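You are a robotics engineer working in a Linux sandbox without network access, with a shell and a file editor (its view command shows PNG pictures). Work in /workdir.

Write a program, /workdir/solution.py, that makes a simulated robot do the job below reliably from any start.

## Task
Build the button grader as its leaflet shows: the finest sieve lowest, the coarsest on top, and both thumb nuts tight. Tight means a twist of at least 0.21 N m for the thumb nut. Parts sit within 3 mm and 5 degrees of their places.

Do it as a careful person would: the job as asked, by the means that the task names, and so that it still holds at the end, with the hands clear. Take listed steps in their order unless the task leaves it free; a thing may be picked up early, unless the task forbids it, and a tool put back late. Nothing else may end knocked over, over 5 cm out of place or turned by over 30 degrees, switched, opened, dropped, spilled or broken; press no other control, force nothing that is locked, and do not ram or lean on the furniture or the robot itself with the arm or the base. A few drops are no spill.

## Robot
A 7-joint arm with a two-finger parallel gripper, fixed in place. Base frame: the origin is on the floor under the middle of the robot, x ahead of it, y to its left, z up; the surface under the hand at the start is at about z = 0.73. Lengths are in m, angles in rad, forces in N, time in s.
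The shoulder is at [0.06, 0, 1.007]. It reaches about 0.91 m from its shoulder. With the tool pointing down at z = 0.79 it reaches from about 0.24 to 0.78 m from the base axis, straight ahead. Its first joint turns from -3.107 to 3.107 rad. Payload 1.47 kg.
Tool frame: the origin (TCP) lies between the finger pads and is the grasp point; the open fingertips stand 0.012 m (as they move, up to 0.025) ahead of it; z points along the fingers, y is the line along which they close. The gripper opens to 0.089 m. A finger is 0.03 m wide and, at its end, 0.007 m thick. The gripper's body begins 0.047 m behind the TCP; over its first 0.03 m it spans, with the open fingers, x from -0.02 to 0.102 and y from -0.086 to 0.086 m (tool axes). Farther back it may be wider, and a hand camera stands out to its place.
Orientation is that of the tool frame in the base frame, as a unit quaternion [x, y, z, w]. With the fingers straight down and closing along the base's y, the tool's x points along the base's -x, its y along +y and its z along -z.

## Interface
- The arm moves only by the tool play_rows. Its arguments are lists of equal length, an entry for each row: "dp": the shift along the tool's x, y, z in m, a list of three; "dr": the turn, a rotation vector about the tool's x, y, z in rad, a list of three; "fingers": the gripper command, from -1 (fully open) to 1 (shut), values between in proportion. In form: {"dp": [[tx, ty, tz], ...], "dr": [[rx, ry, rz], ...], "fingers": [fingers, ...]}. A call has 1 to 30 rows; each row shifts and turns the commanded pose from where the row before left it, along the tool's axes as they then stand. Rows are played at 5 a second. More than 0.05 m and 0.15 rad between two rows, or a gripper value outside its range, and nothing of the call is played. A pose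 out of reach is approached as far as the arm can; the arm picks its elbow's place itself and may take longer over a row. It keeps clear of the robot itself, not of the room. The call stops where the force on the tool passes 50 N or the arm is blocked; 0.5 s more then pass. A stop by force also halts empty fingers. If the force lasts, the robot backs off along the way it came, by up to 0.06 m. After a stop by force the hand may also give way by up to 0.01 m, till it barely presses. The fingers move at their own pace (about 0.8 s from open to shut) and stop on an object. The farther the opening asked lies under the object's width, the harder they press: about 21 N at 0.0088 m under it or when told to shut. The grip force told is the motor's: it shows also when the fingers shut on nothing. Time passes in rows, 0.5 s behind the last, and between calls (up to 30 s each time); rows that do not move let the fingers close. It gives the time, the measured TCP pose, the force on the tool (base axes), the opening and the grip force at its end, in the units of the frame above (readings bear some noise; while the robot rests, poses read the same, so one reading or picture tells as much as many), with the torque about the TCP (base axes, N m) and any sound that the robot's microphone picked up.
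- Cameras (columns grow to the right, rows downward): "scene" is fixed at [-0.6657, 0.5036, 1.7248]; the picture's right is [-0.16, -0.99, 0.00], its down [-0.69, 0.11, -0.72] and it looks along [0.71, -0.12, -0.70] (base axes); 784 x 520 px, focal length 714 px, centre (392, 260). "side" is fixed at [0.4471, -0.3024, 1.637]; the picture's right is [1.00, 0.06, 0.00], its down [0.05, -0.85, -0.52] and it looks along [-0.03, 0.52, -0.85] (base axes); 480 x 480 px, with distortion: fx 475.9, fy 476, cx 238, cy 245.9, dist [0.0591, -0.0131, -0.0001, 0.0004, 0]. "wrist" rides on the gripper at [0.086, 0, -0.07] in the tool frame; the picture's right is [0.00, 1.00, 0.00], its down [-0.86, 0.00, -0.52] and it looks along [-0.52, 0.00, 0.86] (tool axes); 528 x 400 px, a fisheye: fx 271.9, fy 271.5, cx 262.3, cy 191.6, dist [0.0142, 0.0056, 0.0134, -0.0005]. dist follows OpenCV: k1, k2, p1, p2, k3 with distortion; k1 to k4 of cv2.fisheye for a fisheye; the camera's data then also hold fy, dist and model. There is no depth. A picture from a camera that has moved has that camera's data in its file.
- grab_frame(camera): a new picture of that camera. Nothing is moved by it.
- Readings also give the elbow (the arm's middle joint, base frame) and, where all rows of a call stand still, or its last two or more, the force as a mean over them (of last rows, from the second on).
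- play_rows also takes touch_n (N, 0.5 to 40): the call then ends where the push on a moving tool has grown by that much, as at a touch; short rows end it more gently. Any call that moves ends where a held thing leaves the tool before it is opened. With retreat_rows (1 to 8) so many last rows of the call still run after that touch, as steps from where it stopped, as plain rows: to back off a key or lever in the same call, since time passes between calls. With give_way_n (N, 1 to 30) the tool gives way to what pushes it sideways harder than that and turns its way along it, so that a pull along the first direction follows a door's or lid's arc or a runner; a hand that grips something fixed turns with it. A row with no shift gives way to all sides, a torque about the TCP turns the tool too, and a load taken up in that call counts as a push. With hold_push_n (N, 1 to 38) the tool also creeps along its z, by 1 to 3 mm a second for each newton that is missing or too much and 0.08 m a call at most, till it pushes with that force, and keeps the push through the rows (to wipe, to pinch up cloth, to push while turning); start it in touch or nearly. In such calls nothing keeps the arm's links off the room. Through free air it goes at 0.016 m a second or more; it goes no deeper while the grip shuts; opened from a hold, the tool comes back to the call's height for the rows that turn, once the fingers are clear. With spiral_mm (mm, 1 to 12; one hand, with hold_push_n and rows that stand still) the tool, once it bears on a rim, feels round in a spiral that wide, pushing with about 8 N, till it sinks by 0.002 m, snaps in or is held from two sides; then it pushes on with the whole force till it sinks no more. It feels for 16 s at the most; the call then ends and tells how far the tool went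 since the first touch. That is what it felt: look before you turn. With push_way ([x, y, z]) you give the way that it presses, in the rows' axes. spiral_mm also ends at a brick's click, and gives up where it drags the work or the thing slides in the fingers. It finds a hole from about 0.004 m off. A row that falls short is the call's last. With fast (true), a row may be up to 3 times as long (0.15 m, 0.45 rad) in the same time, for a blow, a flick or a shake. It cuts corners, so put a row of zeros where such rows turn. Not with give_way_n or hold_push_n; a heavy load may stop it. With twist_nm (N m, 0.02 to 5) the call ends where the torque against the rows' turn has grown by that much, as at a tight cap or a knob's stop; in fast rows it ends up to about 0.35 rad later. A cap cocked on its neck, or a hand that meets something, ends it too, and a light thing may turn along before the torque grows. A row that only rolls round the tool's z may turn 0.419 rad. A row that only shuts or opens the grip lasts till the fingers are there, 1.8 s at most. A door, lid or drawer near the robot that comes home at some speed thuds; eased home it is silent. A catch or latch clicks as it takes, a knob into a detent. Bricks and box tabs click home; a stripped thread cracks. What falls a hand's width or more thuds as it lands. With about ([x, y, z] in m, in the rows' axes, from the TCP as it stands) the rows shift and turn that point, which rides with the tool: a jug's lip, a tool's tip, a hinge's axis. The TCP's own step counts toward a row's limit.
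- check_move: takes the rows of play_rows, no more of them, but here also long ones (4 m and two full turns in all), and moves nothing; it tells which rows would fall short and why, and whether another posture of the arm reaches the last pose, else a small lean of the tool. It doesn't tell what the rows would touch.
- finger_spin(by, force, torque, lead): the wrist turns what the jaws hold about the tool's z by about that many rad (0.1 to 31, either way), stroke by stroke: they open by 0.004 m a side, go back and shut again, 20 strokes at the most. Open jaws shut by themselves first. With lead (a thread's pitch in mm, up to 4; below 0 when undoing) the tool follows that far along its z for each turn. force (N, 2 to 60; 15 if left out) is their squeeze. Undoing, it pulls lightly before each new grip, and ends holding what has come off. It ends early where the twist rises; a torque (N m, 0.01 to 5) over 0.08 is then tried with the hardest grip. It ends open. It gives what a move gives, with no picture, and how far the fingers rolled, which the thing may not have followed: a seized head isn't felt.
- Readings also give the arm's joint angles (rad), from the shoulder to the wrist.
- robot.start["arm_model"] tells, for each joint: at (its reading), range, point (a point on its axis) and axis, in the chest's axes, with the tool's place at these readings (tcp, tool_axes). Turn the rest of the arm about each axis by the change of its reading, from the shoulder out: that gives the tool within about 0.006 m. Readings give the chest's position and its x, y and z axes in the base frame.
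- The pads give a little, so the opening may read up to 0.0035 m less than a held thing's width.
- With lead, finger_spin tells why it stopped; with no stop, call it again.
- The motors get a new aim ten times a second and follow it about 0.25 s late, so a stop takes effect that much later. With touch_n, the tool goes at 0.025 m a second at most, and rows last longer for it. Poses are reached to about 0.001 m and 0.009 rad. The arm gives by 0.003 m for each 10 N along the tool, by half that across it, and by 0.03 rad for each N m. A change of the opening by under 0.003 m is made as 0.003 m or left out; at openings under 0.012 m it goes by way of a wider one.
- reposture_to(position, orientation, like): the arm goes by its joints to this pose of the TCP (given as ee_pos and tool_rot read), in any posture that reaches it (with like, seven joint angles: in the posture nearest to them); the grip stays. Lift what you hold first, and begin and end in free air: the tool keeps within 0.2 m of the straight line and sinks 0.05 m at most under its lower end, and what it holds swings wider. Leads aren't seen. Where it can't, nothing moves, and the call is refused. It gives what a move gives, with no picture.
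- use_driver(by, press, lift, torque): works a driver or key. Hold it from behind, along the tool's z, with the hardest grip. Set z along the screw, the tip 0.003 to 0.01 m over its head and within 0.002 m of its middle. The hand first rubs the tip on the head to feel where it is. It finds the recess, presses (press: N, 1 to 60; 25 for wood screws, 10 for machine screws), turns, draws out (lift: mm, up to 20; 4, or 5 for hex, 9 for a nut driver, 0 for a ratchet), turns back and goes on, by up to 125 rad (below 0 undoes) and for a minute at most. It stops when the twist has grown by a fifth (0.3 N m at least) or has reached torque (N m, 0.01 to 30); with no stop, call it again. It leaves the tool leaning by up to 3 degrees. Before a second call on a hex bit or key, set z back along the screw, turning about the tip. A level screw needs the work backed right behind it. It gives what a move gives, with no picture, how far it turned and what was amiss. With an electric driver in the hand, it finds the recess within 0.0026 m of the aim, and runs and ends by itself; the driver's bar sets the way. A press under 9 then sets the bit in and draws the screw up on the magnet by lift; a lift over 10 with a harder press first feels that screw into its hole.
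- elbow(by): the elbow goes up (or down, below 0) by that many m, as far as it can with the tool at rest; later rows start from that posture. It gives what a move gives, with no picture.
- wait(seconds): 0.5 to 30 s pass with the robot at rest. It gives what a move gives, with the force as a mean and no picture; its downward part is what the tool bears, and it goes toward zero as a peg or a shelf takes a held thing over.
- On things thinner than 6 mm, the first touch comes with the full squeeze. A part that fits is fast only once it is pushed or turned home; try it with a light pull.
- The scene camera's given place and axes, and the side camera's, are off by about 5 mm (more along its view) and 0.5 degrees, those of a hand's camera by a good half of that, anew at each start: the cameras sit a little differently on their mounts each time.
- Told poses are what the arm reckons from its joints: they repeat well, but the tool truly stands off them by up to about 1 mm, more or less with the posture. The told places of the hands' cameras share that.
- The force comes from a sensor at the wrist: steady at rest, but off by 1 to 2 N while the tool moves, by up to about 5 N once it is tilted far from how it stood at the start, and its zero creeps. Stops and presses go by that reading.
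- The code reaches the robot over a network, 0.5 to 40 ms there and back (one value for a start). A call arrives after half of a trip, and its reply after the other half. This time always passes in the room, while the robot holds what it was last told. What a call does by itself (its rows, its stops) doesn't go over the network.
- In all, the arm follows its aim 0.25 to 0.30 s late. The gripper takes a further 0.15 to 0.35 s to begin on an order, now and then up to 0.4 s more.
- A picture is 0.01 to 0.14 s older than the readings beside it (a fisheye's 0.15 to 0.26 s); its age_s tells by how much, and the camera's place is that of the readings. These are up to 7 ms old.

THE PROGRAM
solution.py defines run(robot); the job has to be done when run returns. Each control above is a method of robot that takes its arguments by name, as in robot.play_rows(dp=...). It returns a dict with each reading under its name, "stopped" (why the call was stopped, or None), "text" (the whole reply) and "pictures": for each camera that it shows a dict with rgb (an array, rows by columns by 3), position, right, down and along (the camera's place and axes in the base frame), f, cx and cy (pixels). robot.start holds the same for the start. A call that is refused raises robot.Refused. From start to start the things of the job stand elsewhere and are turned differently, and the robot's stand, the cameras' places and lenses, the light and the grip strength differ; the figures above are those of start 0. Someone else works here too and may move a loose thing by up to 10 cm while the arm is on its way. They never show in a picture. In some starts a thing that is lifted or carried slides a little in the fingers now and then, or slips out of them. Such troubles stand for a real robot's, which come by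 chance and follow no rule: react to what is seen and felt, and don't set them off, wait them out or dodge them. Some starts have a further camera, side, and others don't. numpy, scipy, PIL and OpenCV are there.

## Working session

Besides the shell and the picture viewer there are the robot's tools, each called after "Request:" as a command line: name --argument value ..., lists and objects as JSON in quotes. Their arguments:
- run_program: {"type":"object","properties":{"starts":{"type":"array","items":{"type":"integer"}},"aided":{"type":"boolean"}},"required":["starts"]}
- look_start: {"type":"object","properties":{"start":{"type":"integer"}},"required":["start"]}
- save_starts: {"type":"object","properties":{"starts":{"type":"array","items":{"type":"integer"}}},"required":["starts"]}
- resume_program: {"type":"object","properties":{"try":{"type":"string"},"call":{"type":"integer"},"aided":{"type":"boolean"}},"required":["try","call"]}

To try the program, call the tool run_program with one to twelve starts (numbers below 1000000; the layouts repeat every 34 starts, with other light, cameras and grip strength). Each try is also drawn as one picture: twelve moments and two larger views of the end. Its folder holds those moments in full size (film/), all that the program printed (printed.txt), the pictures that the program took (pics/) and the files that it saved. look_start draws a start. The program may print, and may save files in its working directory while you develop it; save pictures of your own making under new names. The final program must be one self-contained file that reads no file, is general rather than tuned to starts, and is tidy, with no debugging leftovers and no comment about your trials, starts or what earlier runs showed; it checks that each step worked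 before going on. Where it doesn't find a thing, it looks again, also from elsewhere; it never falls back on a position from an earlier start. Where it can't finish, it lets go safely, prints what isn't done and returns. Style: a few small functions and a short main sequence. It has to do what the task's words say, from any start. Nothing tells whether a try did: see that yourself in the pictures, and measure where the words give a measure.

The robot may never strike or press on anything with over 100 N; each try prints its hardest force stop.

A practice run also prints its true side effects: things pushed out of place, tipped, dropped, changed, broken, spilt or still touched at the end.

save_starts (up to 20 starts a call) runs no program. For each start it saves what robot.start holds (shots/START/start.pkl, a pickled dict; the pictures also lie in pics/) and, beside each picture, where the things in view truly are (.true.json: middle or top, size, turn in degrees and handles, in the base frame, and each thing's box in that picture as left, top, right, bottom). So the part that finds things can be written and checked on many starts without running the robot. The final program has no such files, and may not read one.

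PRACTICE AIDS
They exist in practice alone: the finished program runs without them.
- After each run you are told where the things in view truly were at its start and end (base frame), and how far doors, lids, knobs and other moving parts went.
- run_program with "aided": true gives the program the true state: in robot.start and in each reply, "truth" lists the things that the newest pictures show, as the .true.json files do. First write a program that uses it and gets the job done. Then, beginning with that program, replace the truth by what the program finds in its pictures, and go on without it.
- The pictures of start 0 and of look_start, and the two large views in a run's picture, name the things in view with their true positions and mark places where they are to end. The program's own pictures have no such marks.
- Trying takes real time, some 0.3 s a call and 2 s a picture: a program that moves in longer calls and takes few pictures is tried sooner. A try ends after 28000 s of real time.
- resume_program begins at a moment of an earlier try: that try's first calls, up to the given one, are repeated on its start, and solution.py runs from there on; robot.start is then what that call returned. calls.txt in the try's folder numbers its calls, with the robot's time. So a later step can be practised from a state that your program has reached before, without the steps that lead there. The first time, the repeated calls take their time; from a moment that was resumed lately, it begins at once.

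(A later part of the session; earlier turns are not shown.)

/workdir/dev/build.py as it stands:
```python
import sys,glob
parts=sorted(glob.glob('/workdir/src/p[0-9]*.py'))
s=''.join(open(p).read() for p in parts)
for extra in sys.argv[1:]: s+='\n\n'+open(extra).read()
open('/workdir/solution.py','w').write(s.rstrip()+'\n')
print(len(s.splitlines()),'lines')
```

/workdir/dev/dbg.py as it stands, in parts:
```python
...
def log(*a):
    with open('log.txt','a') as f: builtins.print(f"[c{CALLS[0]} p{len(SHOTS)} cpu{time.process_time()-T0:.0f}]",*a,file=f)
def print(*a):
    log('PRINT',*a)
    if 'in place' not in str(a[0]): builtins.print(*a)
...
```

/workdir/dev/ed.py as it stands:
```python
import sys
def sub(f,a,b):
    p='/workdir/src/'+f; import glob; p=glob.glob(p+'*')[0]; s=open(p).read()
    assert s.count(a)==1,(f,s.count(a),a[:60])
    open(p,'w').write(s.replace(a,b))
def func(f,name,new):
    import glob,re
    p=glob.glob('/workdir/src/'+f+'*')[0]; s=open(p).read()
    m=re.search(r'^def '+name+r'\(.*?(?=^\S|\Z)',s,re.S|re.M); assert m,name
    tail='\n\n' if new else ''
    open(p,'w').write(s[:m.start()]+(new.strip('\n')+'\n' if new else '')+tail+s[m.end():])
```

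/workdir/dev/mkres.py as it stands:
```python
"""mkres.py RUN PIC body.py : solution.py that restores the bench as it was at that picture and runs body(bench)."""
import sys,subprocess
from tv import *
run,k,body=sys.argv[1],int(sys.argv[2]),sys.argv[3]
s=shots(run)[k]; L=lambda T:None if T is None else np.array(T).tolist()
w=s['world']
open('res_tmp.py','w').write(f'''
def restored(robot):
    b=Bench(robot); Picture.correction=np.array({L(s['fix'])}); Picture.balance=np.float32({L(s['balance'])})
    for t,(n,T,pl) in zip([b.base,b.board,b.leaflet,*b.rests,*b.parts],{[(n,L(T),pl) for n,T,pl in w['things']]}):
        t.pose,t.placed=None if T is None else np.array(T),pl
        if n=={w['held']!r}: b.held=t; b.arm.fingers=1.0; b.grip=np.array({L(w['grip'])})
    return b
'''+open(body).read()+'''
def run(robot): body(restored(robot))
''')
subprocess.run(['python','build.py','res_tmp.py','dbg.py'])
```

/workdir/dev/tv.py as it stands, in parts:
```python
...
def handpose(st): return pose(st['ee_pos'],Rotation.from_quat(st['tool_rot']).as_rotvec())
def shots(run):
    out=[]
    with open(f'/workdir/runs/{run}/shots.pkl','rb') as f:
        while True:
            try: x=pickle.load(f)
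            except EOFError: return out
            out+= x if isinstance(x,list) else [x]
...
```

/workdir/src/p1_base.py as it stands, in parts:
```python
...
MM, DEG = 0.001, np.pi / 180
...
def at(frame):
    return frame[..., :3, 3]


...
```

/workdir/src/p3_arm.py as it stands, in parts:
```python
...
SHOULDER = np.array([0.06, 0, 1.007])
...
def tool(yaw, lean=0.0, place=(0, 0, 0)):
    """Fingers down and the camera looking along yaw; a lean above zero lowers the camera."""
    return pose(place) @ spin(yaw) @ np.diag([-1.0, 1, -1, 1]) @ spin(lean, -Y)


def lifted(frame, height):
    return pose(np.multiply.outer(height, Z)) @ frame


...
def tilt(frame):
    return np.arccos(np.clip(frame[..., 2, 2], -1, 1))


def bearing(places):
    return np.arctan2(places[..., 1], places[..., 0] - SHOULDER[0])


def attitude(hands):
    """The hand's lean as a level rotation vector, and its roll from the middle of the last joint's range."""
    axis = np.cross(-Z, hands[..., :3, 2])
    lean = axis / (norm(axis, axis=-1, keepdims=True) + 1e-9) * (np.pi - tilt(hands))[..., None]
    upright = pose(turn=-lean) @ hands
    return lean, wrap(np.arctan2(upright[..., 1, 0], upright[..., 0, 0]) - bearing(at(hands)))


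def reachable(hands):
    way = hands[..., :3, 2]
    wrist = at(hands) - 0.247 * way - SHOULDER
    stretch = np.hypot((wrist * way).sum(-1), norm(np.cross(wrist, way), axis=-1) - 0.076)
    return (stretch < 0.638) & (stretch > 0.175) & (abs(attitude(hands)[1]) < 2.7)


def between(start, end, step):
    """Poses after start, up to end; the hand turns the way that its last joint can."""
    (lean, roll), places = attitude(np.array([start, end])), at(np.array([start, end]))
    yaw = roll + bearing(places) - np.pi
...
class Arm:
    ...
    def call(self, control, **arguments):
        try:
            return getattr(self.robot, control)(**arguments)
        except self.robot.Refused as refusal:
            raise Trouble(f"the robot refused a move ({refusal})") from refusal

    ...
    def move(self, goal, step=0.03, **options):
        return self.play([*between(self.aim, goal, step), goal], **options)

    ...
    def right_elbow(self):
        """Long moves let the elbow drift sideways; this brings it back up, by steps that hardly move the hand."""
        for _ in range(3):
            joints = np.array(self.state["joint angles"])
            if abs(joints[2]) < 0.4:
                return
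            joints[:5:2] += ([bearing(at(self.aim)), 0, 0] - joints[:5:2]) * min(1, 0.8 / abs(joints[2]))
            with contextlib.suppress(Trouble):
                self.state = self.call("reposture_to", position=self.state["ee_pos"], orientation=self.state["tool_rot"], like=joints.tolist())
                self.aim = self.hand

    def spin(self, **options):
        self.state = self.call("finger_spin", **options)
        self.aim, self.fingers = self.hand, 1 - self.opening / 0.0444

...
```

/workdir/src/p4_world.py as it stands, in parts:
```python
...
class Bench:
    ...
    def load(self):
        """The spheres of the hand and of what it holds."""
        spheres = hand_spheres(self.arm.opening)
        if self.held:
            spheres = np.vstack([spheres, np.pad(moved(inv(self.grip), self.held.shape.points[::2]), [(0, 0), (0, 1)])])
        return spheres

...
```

```bash
cd /workdir/dev; cat r6.py; python r6.py 026_start60 105 178 | cut -c1-150; grep -n "short\|repo" ../runs/026_start60/log.txt | sed -n '1,12p;100,104p;400,404p' | cut -c1-210
```

```text
from tw import *
S=shots(sys.argv[1]); a,b=int(sys.argv[2]),int(sys.argv[3])
print([k for k in S[0]['state']])
for i,s in enumerate(S[a:b]):
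    st=s['state']; h=handpose(st)
    print(i+a,s['tag'],at(h),'bear %.2f'%bearing(at(h)),'lean %.0f'%(180-tilt(h)/DEG),np.array(st['joint angles']),np.array(st['elbow']))
['stopped', 'text', 'time_s', 'ee_pos', 'tool_rot', 'ft_force', 'moment', 'width', 'grasp_force', 'joint angles', 'elbow', "joints allow a turn about 
105 look [ 0.65 -0.12  0.84] bear -0.20 lean 14 [-0.35  0.83  0.27  1.2  -0.26  1.38 -0.17] [ 0.3  -0.07  1.17]
106 close_on [ 0.67 -0.17  0.81] bear -0.27 lean 0 [-0.39  0.74  0.15  1.45 -0.12  0.97  0.59] [ 0.28 -0.08  1.19]
107 pick [ 0.67 -0.17  0.8 ] bear -0.27 lean 0 [-0.38  0.76  0.14  1.45 -0.12  0.94  0.58] [ 0.29 -0.08  1.18]
108 put_on [0.44 0.33 0.99] bear 0.72 lean 1 [ 0.26  0.12  0.49  1.85 -0.06  1.18  0.01] [0.13 0.04 1.29]
109 confirm [0.44 0.33 1.01] bear 0.72 lean 2 [ 0.27  0.09  0.48  1.84 -0.07  1.2   0.04] [0.12 0.04 1.29]
110 look [ 0.69 -0.17  0.82] bear -0.26 lean 6 [-0.35  0.73  0.13  1.45 -0.18  0.89 -2.5 ] [ 0.28 -0.07  1.19]
111 look [ 0.68 -0.17  0.84] bear -0.26 lean 11 [-0.11  0.91 -0.32  1.08  0.33  1.38  0.25] [ 0.32 -0.05  1.15]
112 look [ 0.73 -0.06  0.82] bear -0.09 lean 3 [ 0.05  0.93 -0.26  1.09  0.22  1.2  -0.18] [0.33 0.   1.14]
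113 close_on [ 0.73 -0.14  0.81] bear -0.21 lean 10 [-0.04  1.02 -0.45  1.    0.59  1.24  1.4 ] [ 0.33 -0.03  1.12]
114 pick [ 0.73 -0.14  0.8 ] bear -0.20 lean 10 [-0.02  1.03 -0.43  1.03  0.59  1.2   1.4 ] [ 0.34 -0.03  1.12]
115 look [0.59 0.01 0.84] bear 0.03 lean 8 [-0.31  1.23  1.    0.81  2.33 -1.5  -2.11] [ 0.34 -0.05  1.08]
116 look [0.54 0.08 0.8 ] bear 0.16 lean 31 [-0.28  0.94  1.02  1.92  1.61 -1.26 -0.82] [ 0.32 -0.03  1.16]
117 overview [0.5  0.04 1.03] bear 0.10 lean 24 [-1.07  1.    1.94  1.77  2.17 -1.35 -3.05] [ 0.22 -0.18  1.18]
118 overview [0.44 0.24 1.03] bear 0.57 lean 24 [-0.61  0.85  1.88  1.85  2.1  -1.27 -2.51] [ 0.26 -0.08  1.21]
119 overview [0.28 0.44 1.03] bear 1.10 lean 24 [ 0.25  0.68  1.53  1.61  2.09 -1.31 -2.05] [0.23 0.1  1.23]
120 overview [0.27 0.5  1.02] bear 1.18 lean 27 [ 0.51  0.74  1.39  1.48  1.98 -1.31 -1.97] [0.21 0.15 1.22]
121 overview [0.42 0.25 1.02] bear 0.62 lean 27 [-0.69  0.82  1.97  2.01  2.09 -1.18 -2.4 ] [ 0.25 -0.09  1.22]
122 overview [0.51 0.06 1.02] bear 0.13 lean 27 [-1.    1.16  2.01  1.82  2.   -1.4  -2.94] [ 0.24 -0.19  1.14]
123 look [0.62 0.03 0.82] bear 0.05 lean 7 [-0.45  1.15  1.13  1.16  2.14 -1.25  0.03] [ 0.33 -0.08  1.11]
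124 overview [0.52 0.02 1.03] bear 0.05 lean 30 [-1.05  1.28  2.08  1.83  1.93 -1.44 -2.99] [ 0.23 -0.21  1.12]
125 overview [0.45 0.2  1.03] bear 0.47 lean 30 [-0.83  0.99  2.06  2.05  1.99 -1.24 -2.48] [ 0.25 -0.14  1.19]
126 overview [0.26 0.42 1.02] bear 1.13 lean 30 [-0.02  0.49  1.71  1.94  2.12 -1.1  -1.88] [0.19 0.05 1.27]
127 look [ 0.59 -0.08  0.82] bear -0.15 lean 4 [-0.55  1.25  1.13  0.95  2.15 -1.46 -2.1 ] [ 0.33 -0.11  1.08]
128 look [0.62 0.02 0.82] bear 0.04 lean 4 [-0.31  1.08  0.83  1.04  2.41 -1.22 -0.13] [ 0.33 -0.05  1.11]
129 look [0.61 0.02 0.82] bear 0.04 lean 5 [-0.24  1.36  1.24  0.71  1.98 -1.59 -2.93] [ 0.35 -0.02  1.05]
130 close_on [ 0.63 -0.04  0.83] bear -0.07 lean 1 [-0.3   1.44  1.49  0.57  1.71 -1.62 -2.87] [ 0.35 -0.04  1.04]
131 look [0.62 0.03 0.83] bear 0.05 lean 5 [-0.37  1.13  1.02  1.08  2.24 -1.27 -0.05] [ 0.33 -0.06  1.11]
132 look [ 0.59 -0.07  0.83] bear -0.13 lean 12 [-0.36  1.37  1.1   0.5   2.23 -1.66 -2.26] [ 0.35 -0.06  1.04]
133 overview [0.49 0.02 1.04] bear 0.04 lean 23 [-1.12  1.07  2.    1.8   2.13 -1.41 -3.06] [ 0.21 -0.2   1.17]
134 overview [0.47 0.25 1.03] bear 0.55 lean 23 [-0.52  0.85  1.79  1.72  2.1  -1.28 -2.58] [ 0.27 -0.06  1.21]
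135 overview [0.24 0.45 1.03] bear 1.20 lean 24 [ 0.32  0.6   1.51  1.68  2.15 -1.28 -1.94] [0.2  0.1  1.25]
136 look [ 0.58 -0.09  0.83] bear -0.16 lean 7 [-0.55  1.27  1.13  0.91  2.18 -1.51 -2.23] [ 0.33 -0.11  1.07]
137 look [0.62 0.02 0.84] bear 0.04 lean 11 [-0.52  1.06  1.11  1.27  2.21 -1.15 -0.01] [ 0.32 -0.09  1.13]
138 look [0.61 0.02 0.82] bear 0.03 lean 3 [-0.3   1.37  1.33  0.81  1.89 -1.58 -2.97] [ 0.35 -0.04  1.05]
139 close_on [ 0.63 -0.04  0.82] bear -0.07 lean 0 [-0.27  1.4   1.29  0.54  1.89 -1.58 -2.63] [ 0.35 -0.03  1.04]
140 pick [ 0.63 -0.04  0.81] bear -0.06 lean 0 [-0.3   1.41  1.28  0.61  1.9  -1.54 -2.59] [ 0.35 -0.04  1.04]
141 look [0.61 0.02 0.83] bear 0.03 lean 9 [-0.43  0.98  0.89  1.25  2.4  -1.09 -0.1 ] [ 0.32 -0.07  1.14]
142 overview [0.51 0.02 1.03] bear 0.05 lean 24 [-1.02  1.21  2.05  1.79  1.99 -1.51 -2.98] [ 0.24 -0.2   1.13]
143 overview [0.45 0.23 1.03] bear 0.54 lean 24 [-0.62  0.93  1.93  1.87  2.04 -1.33 -2.5 ] [ 0.27 -0.09  1.2 ]
144 overview [0.26 0.45 1.03] bear 1.16 lean 24 [ 0.3   0.68  1.54  1.63  2.08 -1.33 -1.97] [0.22 0.11 1.23]
145 look [ 0.59 -0.08  0.83] bear -0.15 lean 7 [-0.54  1.27  1.14  0.89  2.18 -1.5  -2.01] [ 0.33 -0.11  1.07]
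146 look [0.62 0.02 0.83] bear 0.03 lean 5 [-0.35  1.05  0.85  1.08  2.42 -1.21 -0.14] [ 0.33 -0.06  1.12]
147 look [0.6  0.01 0.82] bear 0.02 lean 3 [-0.36  1.34  1.31  0.91  1.93 -1.57 -2.92] [ 0.35 -0.05  1.06]
148 close_on [ 0.63 -0.05  0.82] bear -0.09 lean 0 [-0.34  1.41  1.38  0.63  1.82 -1.59 -2.35] [ 0.35 -0.05  1.04]
149 pick [ 0.63 -0.05  0.81] bear -0.09 lean 0 [-0.36  1.43  1.37  0.65  1.82 -1.56 -2.33] [ 0.35 -0.05  1.04]
150 look [0.6  0.02 0.83] bear 0.03 lean 10 [-0.57  1.09  1.17  1.35  2.14 -1.17  0.06] [ 0.31 -0.1   1.12]
151 overview [0.5  0.02 1.04] bear 0.05 lean 23 [-1.03  1.2   2.06  1.8   2.01 -1.52 -2.98] [ 0.24 -0.2   1.14]
152 overview [0.48 0.25 1.03] bear 0.55 lean 23 [-0.45  0.95  1.82  1.68  2.01 -1.36 -2.57] [ 0.29 -0.05  1.19]
153 overview [0.26 0.44 1.03] bear 1.14 lean 23 [ 0.26  0.7   1.58  1.67  2.06 -1.33 -1.97] [0.23 0.1  1.23]
154 look [ 0.57 -0.09  0.82] bear -0.18 lean 6 [-0.63  1.24  1.18  1.05  2.15 -1.47 -2.12] [ 0.32 -0.13  1.08]
155 look [0.61 0.01 0.83] bear 0.01 lean 7 [-0.46  1.06  0.99  1.21  2.28 -1.17  0.04] [ 0.32 -0.08  1.13]
156 look [ 0.6  -0.    0.82] bear -0.01 lean 6 [-0.3   1.39  1.33  0.76  1.88 -1.65 -3.06] [ 0.35 -0.04  1.05]
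157 close_on [ 0.63 -0.05  0.82] bear -0.09 lean 0 [-0.32  1.4   1.32  0.59  1.87 -1.58 -2.9 ] [ 0.35 -0.04  1.04]
158 pick [ 0.63 -0.05  0.81] bear -0.09 lean 0 [-0.34  1.41  1.31  0.64  1.87 -1.55 -2.87] [ 0.35 -0.05  1.04]
159 look [0.6  0.01 0.84] bear 0.03 lean 0 [-0.41  1.14  1.09  1.1   2.18 -1.38 -0.04] [ 0.33 -0.07  1.11]
160 look [ 0.58 -0.08  0.84] bear -0.15 lean 10 [-0.54  1.34  1.33  0.81  2.07 -1.63 -1.99] [ 0.33 -0.1   1.06]
161 look [0.62 0.02 0.84] bear 0.03 lean 1 [-0.19  1.4   1.39  0.56  1.83 -1.64 -2.68] [ 0.35 -0.    1.05]
162 close_on [ 0.62 -0.05  0.82] bear -0.09 lean 0 [-0.41  1.39  1.38  0.77  1.83 -1.57 -2.78] [ 0.35 -0.07  1.05]
163 pick [ 0.62 -0.05  0.81] bear -0.09 lean 0 [-0.43  1.41  1.37  0.81  1.83 -1.54 -2.76] [ 0.35 -0.07  1.04]
164 look [0.61 0.02 0.83] bear 0.04 lean 12 [-0.58  1.03  1.13  1.4   2.2  -1.08  0.02] [ 0.31 -0.11  1.14]
165 overview [0.5  0.02 1.04] bear 0.05 lean 24 [-1.02  1.2   2.06  1.78  2.   -1.52 -2.98] [ 0.24 -0.2   1.14]
166 overview [0.47 0.25 1.03] bear 0.54 lean 24 [-0.49  0.94  1.85  1.71  2.01 -1.36 -2.56] [ 0.29 -0.06  1.19]
167 overview [0.27 0.46 1.03] bear 1.15 lean 24 [ 0.37  0.74  1.52  1.57  2.02 -1.36 -1.98] [0.23 0.12 1.22]
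168 look [ 0.58 -0.09  0.84] bear -0.16 lean 14 [-0.37  1.33  0.87  0.48  2.48 -1.66 -2.37] [ 0.35 -0.07  1.04]
169 look [0.61 0.01 0.83] bear 0.02 lean 8 [ 0.45  0.42 -0.47  2.    0.39  0.68  2.41] [0.22 0.05 1.25]
170 look [0.59 0.01 0.84] bear 0.01 lean 16 [-0.2   0.58  0.3   1.6  -0.23  1.27 -0.1 ] [ 0.26 -0.03  1.23]
171 close_on [ 0.63 -0.05  0.82] bear -0.09 lean 0 [-0.27  0.5   0.2   1.81 -0.12  0.84  0.25] [ 0.24 -0.04  1.24]
172 pick [ 0.63 -0.05  0.81] bear -0.09 lean 0 [-0.26  0.52  0.19  1.82 -0.12  0.81  0.25] [ 0.25 -0.04  1.24]
173 put_on [0.54 0.23 1.  ] bear 0.44 lean 1 [ 0.    0.22  0.49  1.71 -0.12  1.23 -0.01] [0.17 0.03 1.28]
174 confirm [0.55 0.23 1.02] bear 0.44 lean 0 [ 0.21  0.22  0.26  1.61 -0.06  1.33 -0.45] [0.17 0.04 1.28]
175 look [0.64 0.02 0.84] bear 0.04 lean 15 [-0.09  0.38  0.17  2.   -0.39  0.56 -2.29] [ 0.22 -0.    1.26]
176 look [0.61 0.02 0.82] bear 0.04 lean 7 [ 0.28  0.51 -0.3   1.79  0.3   0.95  0.76] [0.24 0.04 1.24]
177 look [0.64 0.11 0.83] bear 0.18 lean 12 [ 0.25  0.7  -0.1   1.4   0.09  1.25  0.05] [0.28 0.05 1.2 ]
1:[c3 p0 cpu0]    repo  stop: None pos [ 430.   -35.1 1100.2] F [0.4 0.3 0.2] Mz 0.000 w 88.7 t 5.4 
33:[c27 p8 cpu20]    repo  stop: None pos [ 258.6  440.4 1036.1] F [ 0.1 -0.2  0.1] Mz 0.030 w 88.7 t 54.5 
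34:[c32 p9 cpu20]    repo  stop: None pos [749.6  -2.4 879.6] F [0.3 0.1 0.4] Mz 0.000 w 88.7 t 65.5 
64:[c78 p21 cpu26]    repo  stop: None pos [270.8 217.2 870.2] F [ 0.3 -0.2  0.1] Mz -0.010 w 36.0 t 135.5 
75:[c101 p25 cpu29]    repo  stop: None pos [225.  275.6 876.1] F [ 0.6 -0.6 -0.1] Mz 0.010 w 36.0 t 172.4 
98:[c130 p32 cpu34]    repo  stop: None pos [600.   93.7 878.1] F [ 0.3 -0.2 -0.1] Mz 0.010 w 18.9 t 216.9 
131:[c187 p47 cpu40]    repo  stop: None pos [278.5 455.1 878.4] F [-0.1 -0.4  0.5] Mz 0.010 w 36.0 t 301.5 
152:[c215 p53 cpu44]    repo  stop: None pos [430.   -3.  875.8] F [0.3 0.  0.7] Mz 0.000 w 18.9 t 338.8 
164:[c237 p57 cpu46]    repo  stop: None pos [ 258.   441.9 1034.1] F [ 0.3 -0.2  0.2] Mz 0.030 w 18.9 t 372.8 
183:[c244 p59 cpu63]    repo  stop: None pos [ 668.3   30.6 1034. ] F [ 0.1  0.  -0.1] Mz 0.000 w 18.9 t 396.6 
187:[c252 p61 cpu65]    repo  stop: None pos [393.2  74.4 896.3] F [ 0.6 -0.1  0.2] Mz 0.010 w 36.0 t 412.1 
213:[c291 p71 cpu70]    repo  stop: None pos [305.7 466.2 884.1] F [0.2 0.3 0.3] Mz 0.000 w 18.9 t 465.9 
430:[c583 p117 cpu107]   short row 14, 15, 16 (row 14: joint 6 at its end (1 is at the shoulder); short by 0.003 m and 0.052 rad; another posture of the arm reaches the last pose)
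431:[c584 p117 cpu107]   short row 21, 22 (row 21: joint 6, 7 at its end (1 is at the shoulder); short by 0.014 m and 0.0 rad; another posture of the arm reaches the last pose)
432:[c585 p117 cpu107]   short row 16, 17, 18 (row 16: joint 6 at its end (1 is at the shoulder); short by 0.005 m and 0.052 rad; another posture of the arm reaches the last pose)
433:[c586 p117 cpu107]   short row 17, 18, 19, 20, 21, 22, 23, 24 (row 17: joint 6 at its end (1 is at the shoulder); short by 0.001 m and 0.087 rad; another posture of the arm reac
434:[c587 p117 cpu107]   short row 17, 20, 22, 23, 24, 25 (row 17: joint 6, 7 at its end (1 is at the shoulder); short by 0.001 m and 0.122 rad; another posture of the arm reaches t
753:[c925 p130 cpu125]   short row 3, 4 (row 3: joint 6, 7 at its end (1 is at the shoulder); short by 0.017 m and 0.0 rad; another posture of the arm reaches the last pose)
754:[c926 p130 cpu125]   short row 2 (row 2: joint 6, 7 at its end (1 is at the shoulder); short by 0.024 m and 0.017 rad; another posture of the arm reaches the last pose)
755:[c927 p130 cpu125]   short row 1, 2 (row 1: joint 6, 7 at its end (1 is at the shoulder); short by 0.013 m and 0.0 rad; another posture of the arm reaches the last pose)
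756:[c928 p130 cpu125]   short row 6 (row 6: joint 6, 7 at its end (1 is at the shoulder); short by 0.018 m and 0.0 rad; another posture of the arm reaches the last pose)
757:[c929 p130 cpu125]   short row 4 (row 4: joint 6, 7 at its end (1 is at the shoulder); short by 0.024 m and 0.017 rad; another posture of the arm reaches the last pose)
```

```bash
cd /workdir/dev; cat > s2.py <<'E'
from tw import *
import os
rows=[]
for r in sorted(os.listdir('/workdir/runs')):
    if r[:3] in('016','022','026') and os.path.exists(f'/workdir/runs/{r}/shots.pkl'):
        for s in shots(r):
            st=s['state']; rows.append((r,s['tag'],handpose(st),np.array(st['joint angles']),np.array(st['elbow'])))
pickle.dump(rows,open('joints.pkl','wb'))
print(shots('026_start60')[0]['state'].keys())
E
python s2.py; python - <<'E'
import pickle,glob
s=pickle.load(open(glob.glob('/workdir/shots/0/start.pkl')[0],'rb'))
import pprint; pprint.pprint(s['arm_model'],width=170)
E
```

```text
dict_keys(['stopped', 'text', 'time_s', 'ee_pos', 'tool_rot', 'ft_force', 'moment', 'width', 'grasp_force', 'joint angles', 'elbow', "joints allow a turn about the tool's z of", 'chest position', 'chest axes'])
{'at': [0.7196, -0.22131, -0.05533, 1.97711, -0.01344, 1.38666, -2.47366],
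 'axis': [[0.0, 0.0, 1.0],
          [-0.6591, 0.7521, 0.0],
          [-0.1651, -0.1447, 0.9756],
          [-0.6174, 0.7866, 0.0122],
          [0.7718, 0.6086, -0.1843],
          [-0.6194, 0.7851, -0.001],
          [-0.0004, -0.0016, -1.0]],
 'point': [[0.06, 0.0, 0.0],
           [0.06, 0.0, 0.0],
           [0.0116, -0.0424, 0.2859],
           [0.052, -0.0109, 0.2974],
           [0.3281, 0.2057, 0.3104],
           [0.3281, 0.2057, 0.3104],
           [0.3878, 0.2526, 0.2133]],
 'range': [[-3.05433, 3.05433], [-2.02458, 2.05949], [-3.05433, 3.05433], [-0.05236, 3.15905], [-3.05433, 3.05433], [-1.65806, 3.10669], [-3.05433, 3.05433]],
 'slides': [False, False, False, False, False, False, False],
 'tcp': [0.3877, 0.2524, 0.0635],
 'tool_axes': [[-1.0, 0.0, 0.0004], [0.0, 1.0, -0.0016], [-0.0004, -0.0016, -1.0]]}
```

```bash
cd /workdir/dev; cat > s3.py <<'E'
from tw import *
rows=pickle.load(open('joints.pkl','rb'))
def bend(hands):
    way = hands[..., :3, 2]
    wrist = at(hands) - 0.247 * way - SHOULDER
    stretch = np.hypot((wrist * way).sum(-1), norm(np.cross(wrist, way), axis=-1) - 0.076)
    out=norm(wrist[...,:2],axis=-1)
    forearm=np.arccos(np.clip((0.0346+stretch**2)/(0.702*stretch),-1,1))-np.arctan2(wrist[...,2],out-0.076)+0.22
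    return np.arctan2(-way[...,2],(way*wrist)[...,:2].sum(-1)/out)-forearm
H=np.array([r[2] for r in rows]); J=np.array([r[3] for r in rows]); B=bend(H)
ok=(abs(J[:,2])<.3)&(abs(J[:,4])<.3)
print(len(H),ok.sum(),np.percentile((B-J[:,5])[ok],[0,5,50,95,100]))
print('B',np.percentile(B,[0,1,5,50]),'j6',np.percentile(J[:,5],[0,1,5,50]))
for k in np.argsort(B)[:25]: print(rows[k][0],rows[k][1],at(H[k]),'%.0f'%(180-tilt(H[k])/DEG),'%.2f'%B[k],J[k])
print([ (r[0],r[1],r[3].round(1).tolist()) for r in rows if abs(r[3][4])>1.2 and r[0]!='026_start60'][:12])
for r in (0.22,.25,.3,.35,.4,.5,.6,.7):
    print(r,[bend(tool(0,0,[0.06+r,0,z])).round(2) for z in (.76,.85,1.0,1.1)])
E
python s3.py
```

```text
1919 987 [-0.05 -0.03  0.    0.02  0.08]
B [0.24 0.56 0.64 0.95] j6 [-1.66 -1.51  0.6   0.96]
026_start106 look [0.48 0.03 0.79] 33 0.24 [ 0.54  0.18 -0.3   2.48 -1.11  0.55  2.21]
026_start60 look [0.54 0.08 0.8 ] 31 0.28 [-0.28  0.94  1.02  1.92  1.61 -1.26 -0.82]
022_start11 look [0.71 0.27 0.81] 30 0.30 [ 0.51  0.71 -0.14  1.67  0.74  0.33 -0.91]
026_start134 look [ 0.52 -0.03  0.85] 22 0.38 [ 0.09  0.02 -0.12  2.48 -0.59  0.39 -2.02]
016_start24 look [0.54 0.04 0.79] 32 0.47 [ 0.21  0.34  0.06  2.23 -0.95  0.74  2.21]
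026_start134 look [ 0.57 -0.02  0.84] 14 0.49 [ 0.12  0.21 -0.18  2.27  0.34  0.47  2.39]
016_start2 look [0.56 0.06 0.8 ] 33 0.49 [ 0.42  0.37 -0.14  2.17 -0.87  0.7   2.1 ]
022_start19 look [ 0.34 -0.41  0.84] 15 0.50 [-0.47  0.18 -0.46  2.32 -0.18  0.46 -2.29]
026_start123 look [ 0.48 -0.09  0.83] 12 0.50 [ 0.07  0.01 -0.25  2.51 -0.3   0.48 -2.16]
026_start111 look [ 0.42 -0.01  0.84] 16 0.51 [ 0.11 -0.24 -0.07  2.75 -0.5   0.51 -1.8 ]
022_start19 look [ 0.26 -0.34  0.83] 7 0.52 [-0.34 -0.09 -0.71  2.61 -0.25  0.5  -2.42]
022_start19 look [ 0.25 -0.27  0.83] 9 0.52 [-0.57 -0.29 -0.39  2.8  -0.44  0.53 -2.07]
022_start19 look [ 0.35 -0.37  0.84] 13 0.53 [-0.59  0.11 -0.27  2.38 -0.26  0.51 -2.15]
026_start106 look [ 0.54 -0.13  0.83] 12 0.53 [ 0.    0.2  -0.24  2.28 -0.14  0.5  -2.44]
022_start11 look [0.8  0.19 0.8 ] 26 0.53 [ 0.51  0.99 -0.39  1.24  0.65  0.56 -0.5 ]
026_start124 look [0.47 0.04 0.83] 7 0.54 [ 0.32 -0.01 -0.18  2.54 -0.17  0.52 -2.29]
026_start116 look [0.63 0.   0.85] 19 0.55 [ 0.24  0.36 -0.2   2.03 -0.3   0.54 -2.16]
026_start116 look [0.55 0.04 0.84] 10 0.56 [ 0.98  0.3  -0.92  2.25  0.56  0.61  2.24]
026_start116 look [ 0.56 -0.02  0.83] 10 0.56 [ 0.46  0.25 -0.53  2.24  0.39  0.57  2.3 ]
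026_start116 look [ 0.69 -0.12  0.85] 20 0.56 [-0.21  0.52  0.05  1.79 -0.36  0.54 -2.39]
026_start60 look [0.64 0.02 0.84] 15 0.56 [-0.09  0.38  0.17  2.   -0.39  0.56 -2.29]
026_start111 pick [0.41 0.08 0.81] 0 0.56 [ 0.07 -0.06  0.15  2.63  0.01  0.56  0.23]
026_start134 look [0.52 0.24 0.9 ] 21 0.57 [ 0.46  0.1  -0.04  2.23  0.47  0.57  2.06]
026_start60 look [0.61 0.02 0.83] 12 0.57 [-0.58  1.03  1.13  1.4   2.2  -1.08  0.02]
026_start111 put_on [0.27 0.27 0.81] 0 0.57 [ 0.45 -0.15  0.48  2.7   0.14  0.58  1.59]
[('016_start26', 'look', [2.3, -1.1, -1.6, 1.9, -1.2, 1.4, -1.5]), ('016_start26', 'look', [3.1, -1.3, -1.6, 0.8, -1.2, 1.8, 0.9]), ('016_start26', 'look', [2.8, -1.3, -1.6, 1.0, -1.2, 1.8, 0.9]), ('016_start26', 'look', [2.9, -1.4, -1.5, 1.2, -1.5, 1.7, -1.6]), ('016_start26', 'look', [2.2, -1.3, -1.5, 1.9, -1.3, 1.5, 2.9]), ('016_start26', 'close_on', [2.7, -1.4, -1.6, 1.3, -1.4, 1.6, 1.4]), ('016_start26', 'look', [2.3, -1.4, -1.4, 1.7, -1.2, 1.7, 1.6]), ('016_start26', 'look', [2.3, -1.4, -1.4, 2.0, -1.5, 1.8, -1.1]), ('016_start26', 'overview', [2.1, -1.5, -1.1, 1.6, -1.4, 1.6, -0.1]), ('016_start26', 'overview', [2.2, -1.4, -1.0, 2.2, -1.3, 1.6, 0.6]), ('016_start26', 'look', [2.4, -1.4, -1.4, 1.9, -1.5, 1.7, -1.5]), ('016_start26', 'overview', [2.2, -1.4, -1.2, 1.5, -1.3, 1.6, -0.1])]
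0.22 [np.float64(0.36), np.float64(0.9), np.float64(1.42), np.float64(1.67)]
0.25 [np.float64(0.34), np.float64(0.82), np.float64(1.35), np.float64(1.62)]
0.3 [np.float64(0.35), np.float64(0.74), np.float64(1.27), np.float64(1.55)]
0.35 [np.float64(0.39), np.float64(0.72), np.float64(1.21), np.float64(1.5)]
0.4 [np.float64(0.44), np.float64(0.73), np.float64(1.19), np.float64(1.47)]
0.5 [np.float64(0.58), np.float64(0.81), np.float64(1.21), np.float64(1.5)]
0.6 [np.float64(0.78), np.float64(0.97), np.float64(1.34), np.float64(1.68)]
0.7 [np.float64(1.1), np.float64(1.28), np.float64(1.72), np.float64(1.85)]
```

```bash
cd /workdir/dev; cat > b3.py <<'E'
def body(b):
    arm=b.arm; J=lambda:np.array(arm.state['joint angles']).round(2).tolist()
    log(J(),at(arm.hand))
    def repo(goal,like):
        try:
            arm.state=arm.call('reposture_to',position=at(goal).tolist(),orientation=Rotation.from_matrix(goal[:3,:3]).as_quat().tolist(),like=like); arm.aim=arm.hand; log('OK',J(),arm.state['text'][:300]); return True
        except Trouble as e: log('NO',e)
    a=float(bearing(at(arm.aim)))
    goal=tool(a+np.pi,0,SHOULDER+spin(a)[:3,0]*0.4+Z*0.1)
    if repo(arm.hand,[a,-0.2,0,1.9,0,1.4,0]): return
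    if repo(goal,[a,-0.2,0,1.9,0,1.4,0]): return
    arm.move(goal); log(J())
    if repo(goal,[a,-0.2,0,1.9,0,1.4,0]): return
    out=tool(a+np.pi,0,SHOULDER+spin(a)[:3,0]*0.6+Z*0.25)@spin(80*DEG,Y); log(out[:3,2],spin(a)[:3,0])
    if not repo(out,[a,-0.2,0,1.9,0,0,0]): return
    repo(goal,[a,-0.2,0,1.9,0,1.4,0])
E
python mkres.py 026_start60 119 b3.py; sed -n 622,626p ../runs/026_start60/calls.txt
```

```text
1291 lines
622 834.8 s check_move
623 837.5 s play_rows
624 837.5 s grab_frame
625 841.2 s reposture_to
626 842.0 s reposture_to
```

Request:
resume_program --try "026_start60" --call 624 --aided true

```text
start 60: the program ran to its end; ended at 842 s after 1 calls; force stops 0; side effects: none; picture: runs/030_start60/film.png
truly, at the start (base frame, m): catch pan middle [0.791, 0.059, 0.753], turned 16.0 degrees; blue sieve middle [0.276, 0.301, 0.753], turned -44.0 degrees; green sieve middle [0.643, 0.17, 0.753], turned -45.0 degrees; yellow sieve middle [0.286, 0.527, 0.753], turned -45.0 degrees; orange sieve middle [0.498, 0.035, 0.753], turned -79.0 degrees; red sieve middle [0.382, 0.431, 0.753], turned -45.0 degrees; sieve cover middle [0.154, 0.453, 0.753], turned -143.0 degrees; clamp bar middle [0.385, 0.173, 0.758], turned -45.0 degrees; spacer collar middle [0.759, -0.073, 0.738], turned -16.0 degrees; spacer collar middle [0.672, -0.17, 0.738], turned -161.0 degrees; thumb nut middle [0.639, -0.037, 0.749], turned -89.0 degrees; thumb nut middle [0.735, -0.13, 0.74], turned 60.0 degrees; grader board middle [0.46, 0.247, 0.74], turned -45.0 degrees
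truly, at the end (base frame, m): catch pan middle [0.495, 0.282, 0.769], turned 1.0 degrees; blue sieve middle [0.495, 0.282, 0.79], turned -47.0 degrees; green sieve middle [0.495, 0.283, 0.811], turned -45.0 degrees; yellow sieve middle [0.495, 0.282, 0.832], turned -45.0 degrees; orange sieve middle [0.495, 0.283, 0.853], turned -44.0 degrees; red sieve middle [0.495, 0.283, 0.874], turned -43.0 degrees; sieve cover middle [0.495, 0.283, 0.895], turned 178.0 degrees; clamp bar middle [0.495, 0.284, 0.917], turned -45.0 degrees; spacer collar middle [0.547, 0.23, 0.932], turned 43.0 degrees; spacer collar middle [0.442, 0.335, 0.932], turned -75.0 degrees; thumb nut middle [0.639, -0.037, 0.749], turned -89.0 degrees; thumb nut middle [0.645, 0.056, 0.754], turned 92.0 degrees; grader base middle [0.495, 0.283, 0.846], turned -45.0 degrees; grader board middle [0.46, 0.247, 0.74], turned -45.0 degrees
placed 10 calls 1 pics 0 cpu 0 t 842.4
```

```bash
cd /workdir/dev; cut -c1-500 ../runs/030_start60/log.txt
```

```text
[c0 p0 cpu0] [0.25, 0.68, 1.53, 1.61, 2.09, -1.31, -2.05] [0.3 0.4 1. ]
[c1 p0 cpu0]    repo  stop: None pos [ 284.4  444.3 1034.5] F [-0.4  0.2  0.3] Mz -0.030 w 43.5 t 842.4 
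[c1 p0 cpu0] OK [1.43, -0.22, -0.26, 2.21, -0.3, 0.78, 0.56] time_s: 842.4
ee_pos: [0.2844, 0.4443, 1.0345]
tool_rot: [0.904, 0.375, 0.193, -0.078]
ft_force: [-0.4, 0.2, 0.3]
moment: [-0.05, -0.07, -0.03]
width: 0.0435
grasp_force: 0.0
joint angles: [1.433, -0.218, -0.26, 2.206, -0.302, 0.777, 0.557]
elbow: [0.071, -0.0161, 1.304]
chest position: [0.0, 0.0002
```

```bash
cd /workdir/dev; cat > e1.py <<'E'
from ed import *
func('p3','reachable','''
def reachable(hands):
    """Whether the arm gets there with its elbow up, neither stretched nor folded, and with its wrist bent downward."""
    way = hands[..., :3, 2]
    wrist = at(hands) - 0.247 * way - SHOULDER
    stretch, out = np.hypot((wrist * way).sum(-1), norm(np.cross(wrist, way), axis=-1) - 0.076), norm(wrist[..., :2], axis=-1)
    forearm = np.arccos(np.clip((0.0346 + stretch ** 2) / (0.702 * stretch), -1, 1)) - np.arctan2(wrist[..., 2], out - 0.076) + 0.22
    bend = np.arctan2(-way[..., 2], (way * wrist)[..., :2].sum(-1) / out) - forearm
    return (stretch < 0.638) & (stretch > 0.175) & (bend > 0.22) & (abs(attitude(hands)[1]) < 2.7)
''')
sub('p3','''            if abs(joints[2]) < 0.4:
                return
            joints[:5:2] += ([bearing(at(self.aim)), 0, 0] - joints[:5:2]) * min(1, 0.8 / abs(joints[2]))
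''','''            if joints[5] < 0:  # a wrist that has flipped over swings wide on its way back
                self.move(lifted(self.aim, 1.15 - self.aim[2, 3]))
                joints = np.array([bearing(at(self.aim)), 0, 0, 1.8, 0, 1.4, 0])
            elif abs(joints[2]) > 0.4:
                joints[:5:2] += ([bearing(at(self.aim)), 0, 0] - joints[:5:2]) * min(1, 0.8 / abs(joints[2]))
            else:
                return
''')
E
python e1.py; python build.py dbg.py
```

```text
1271 lines
```

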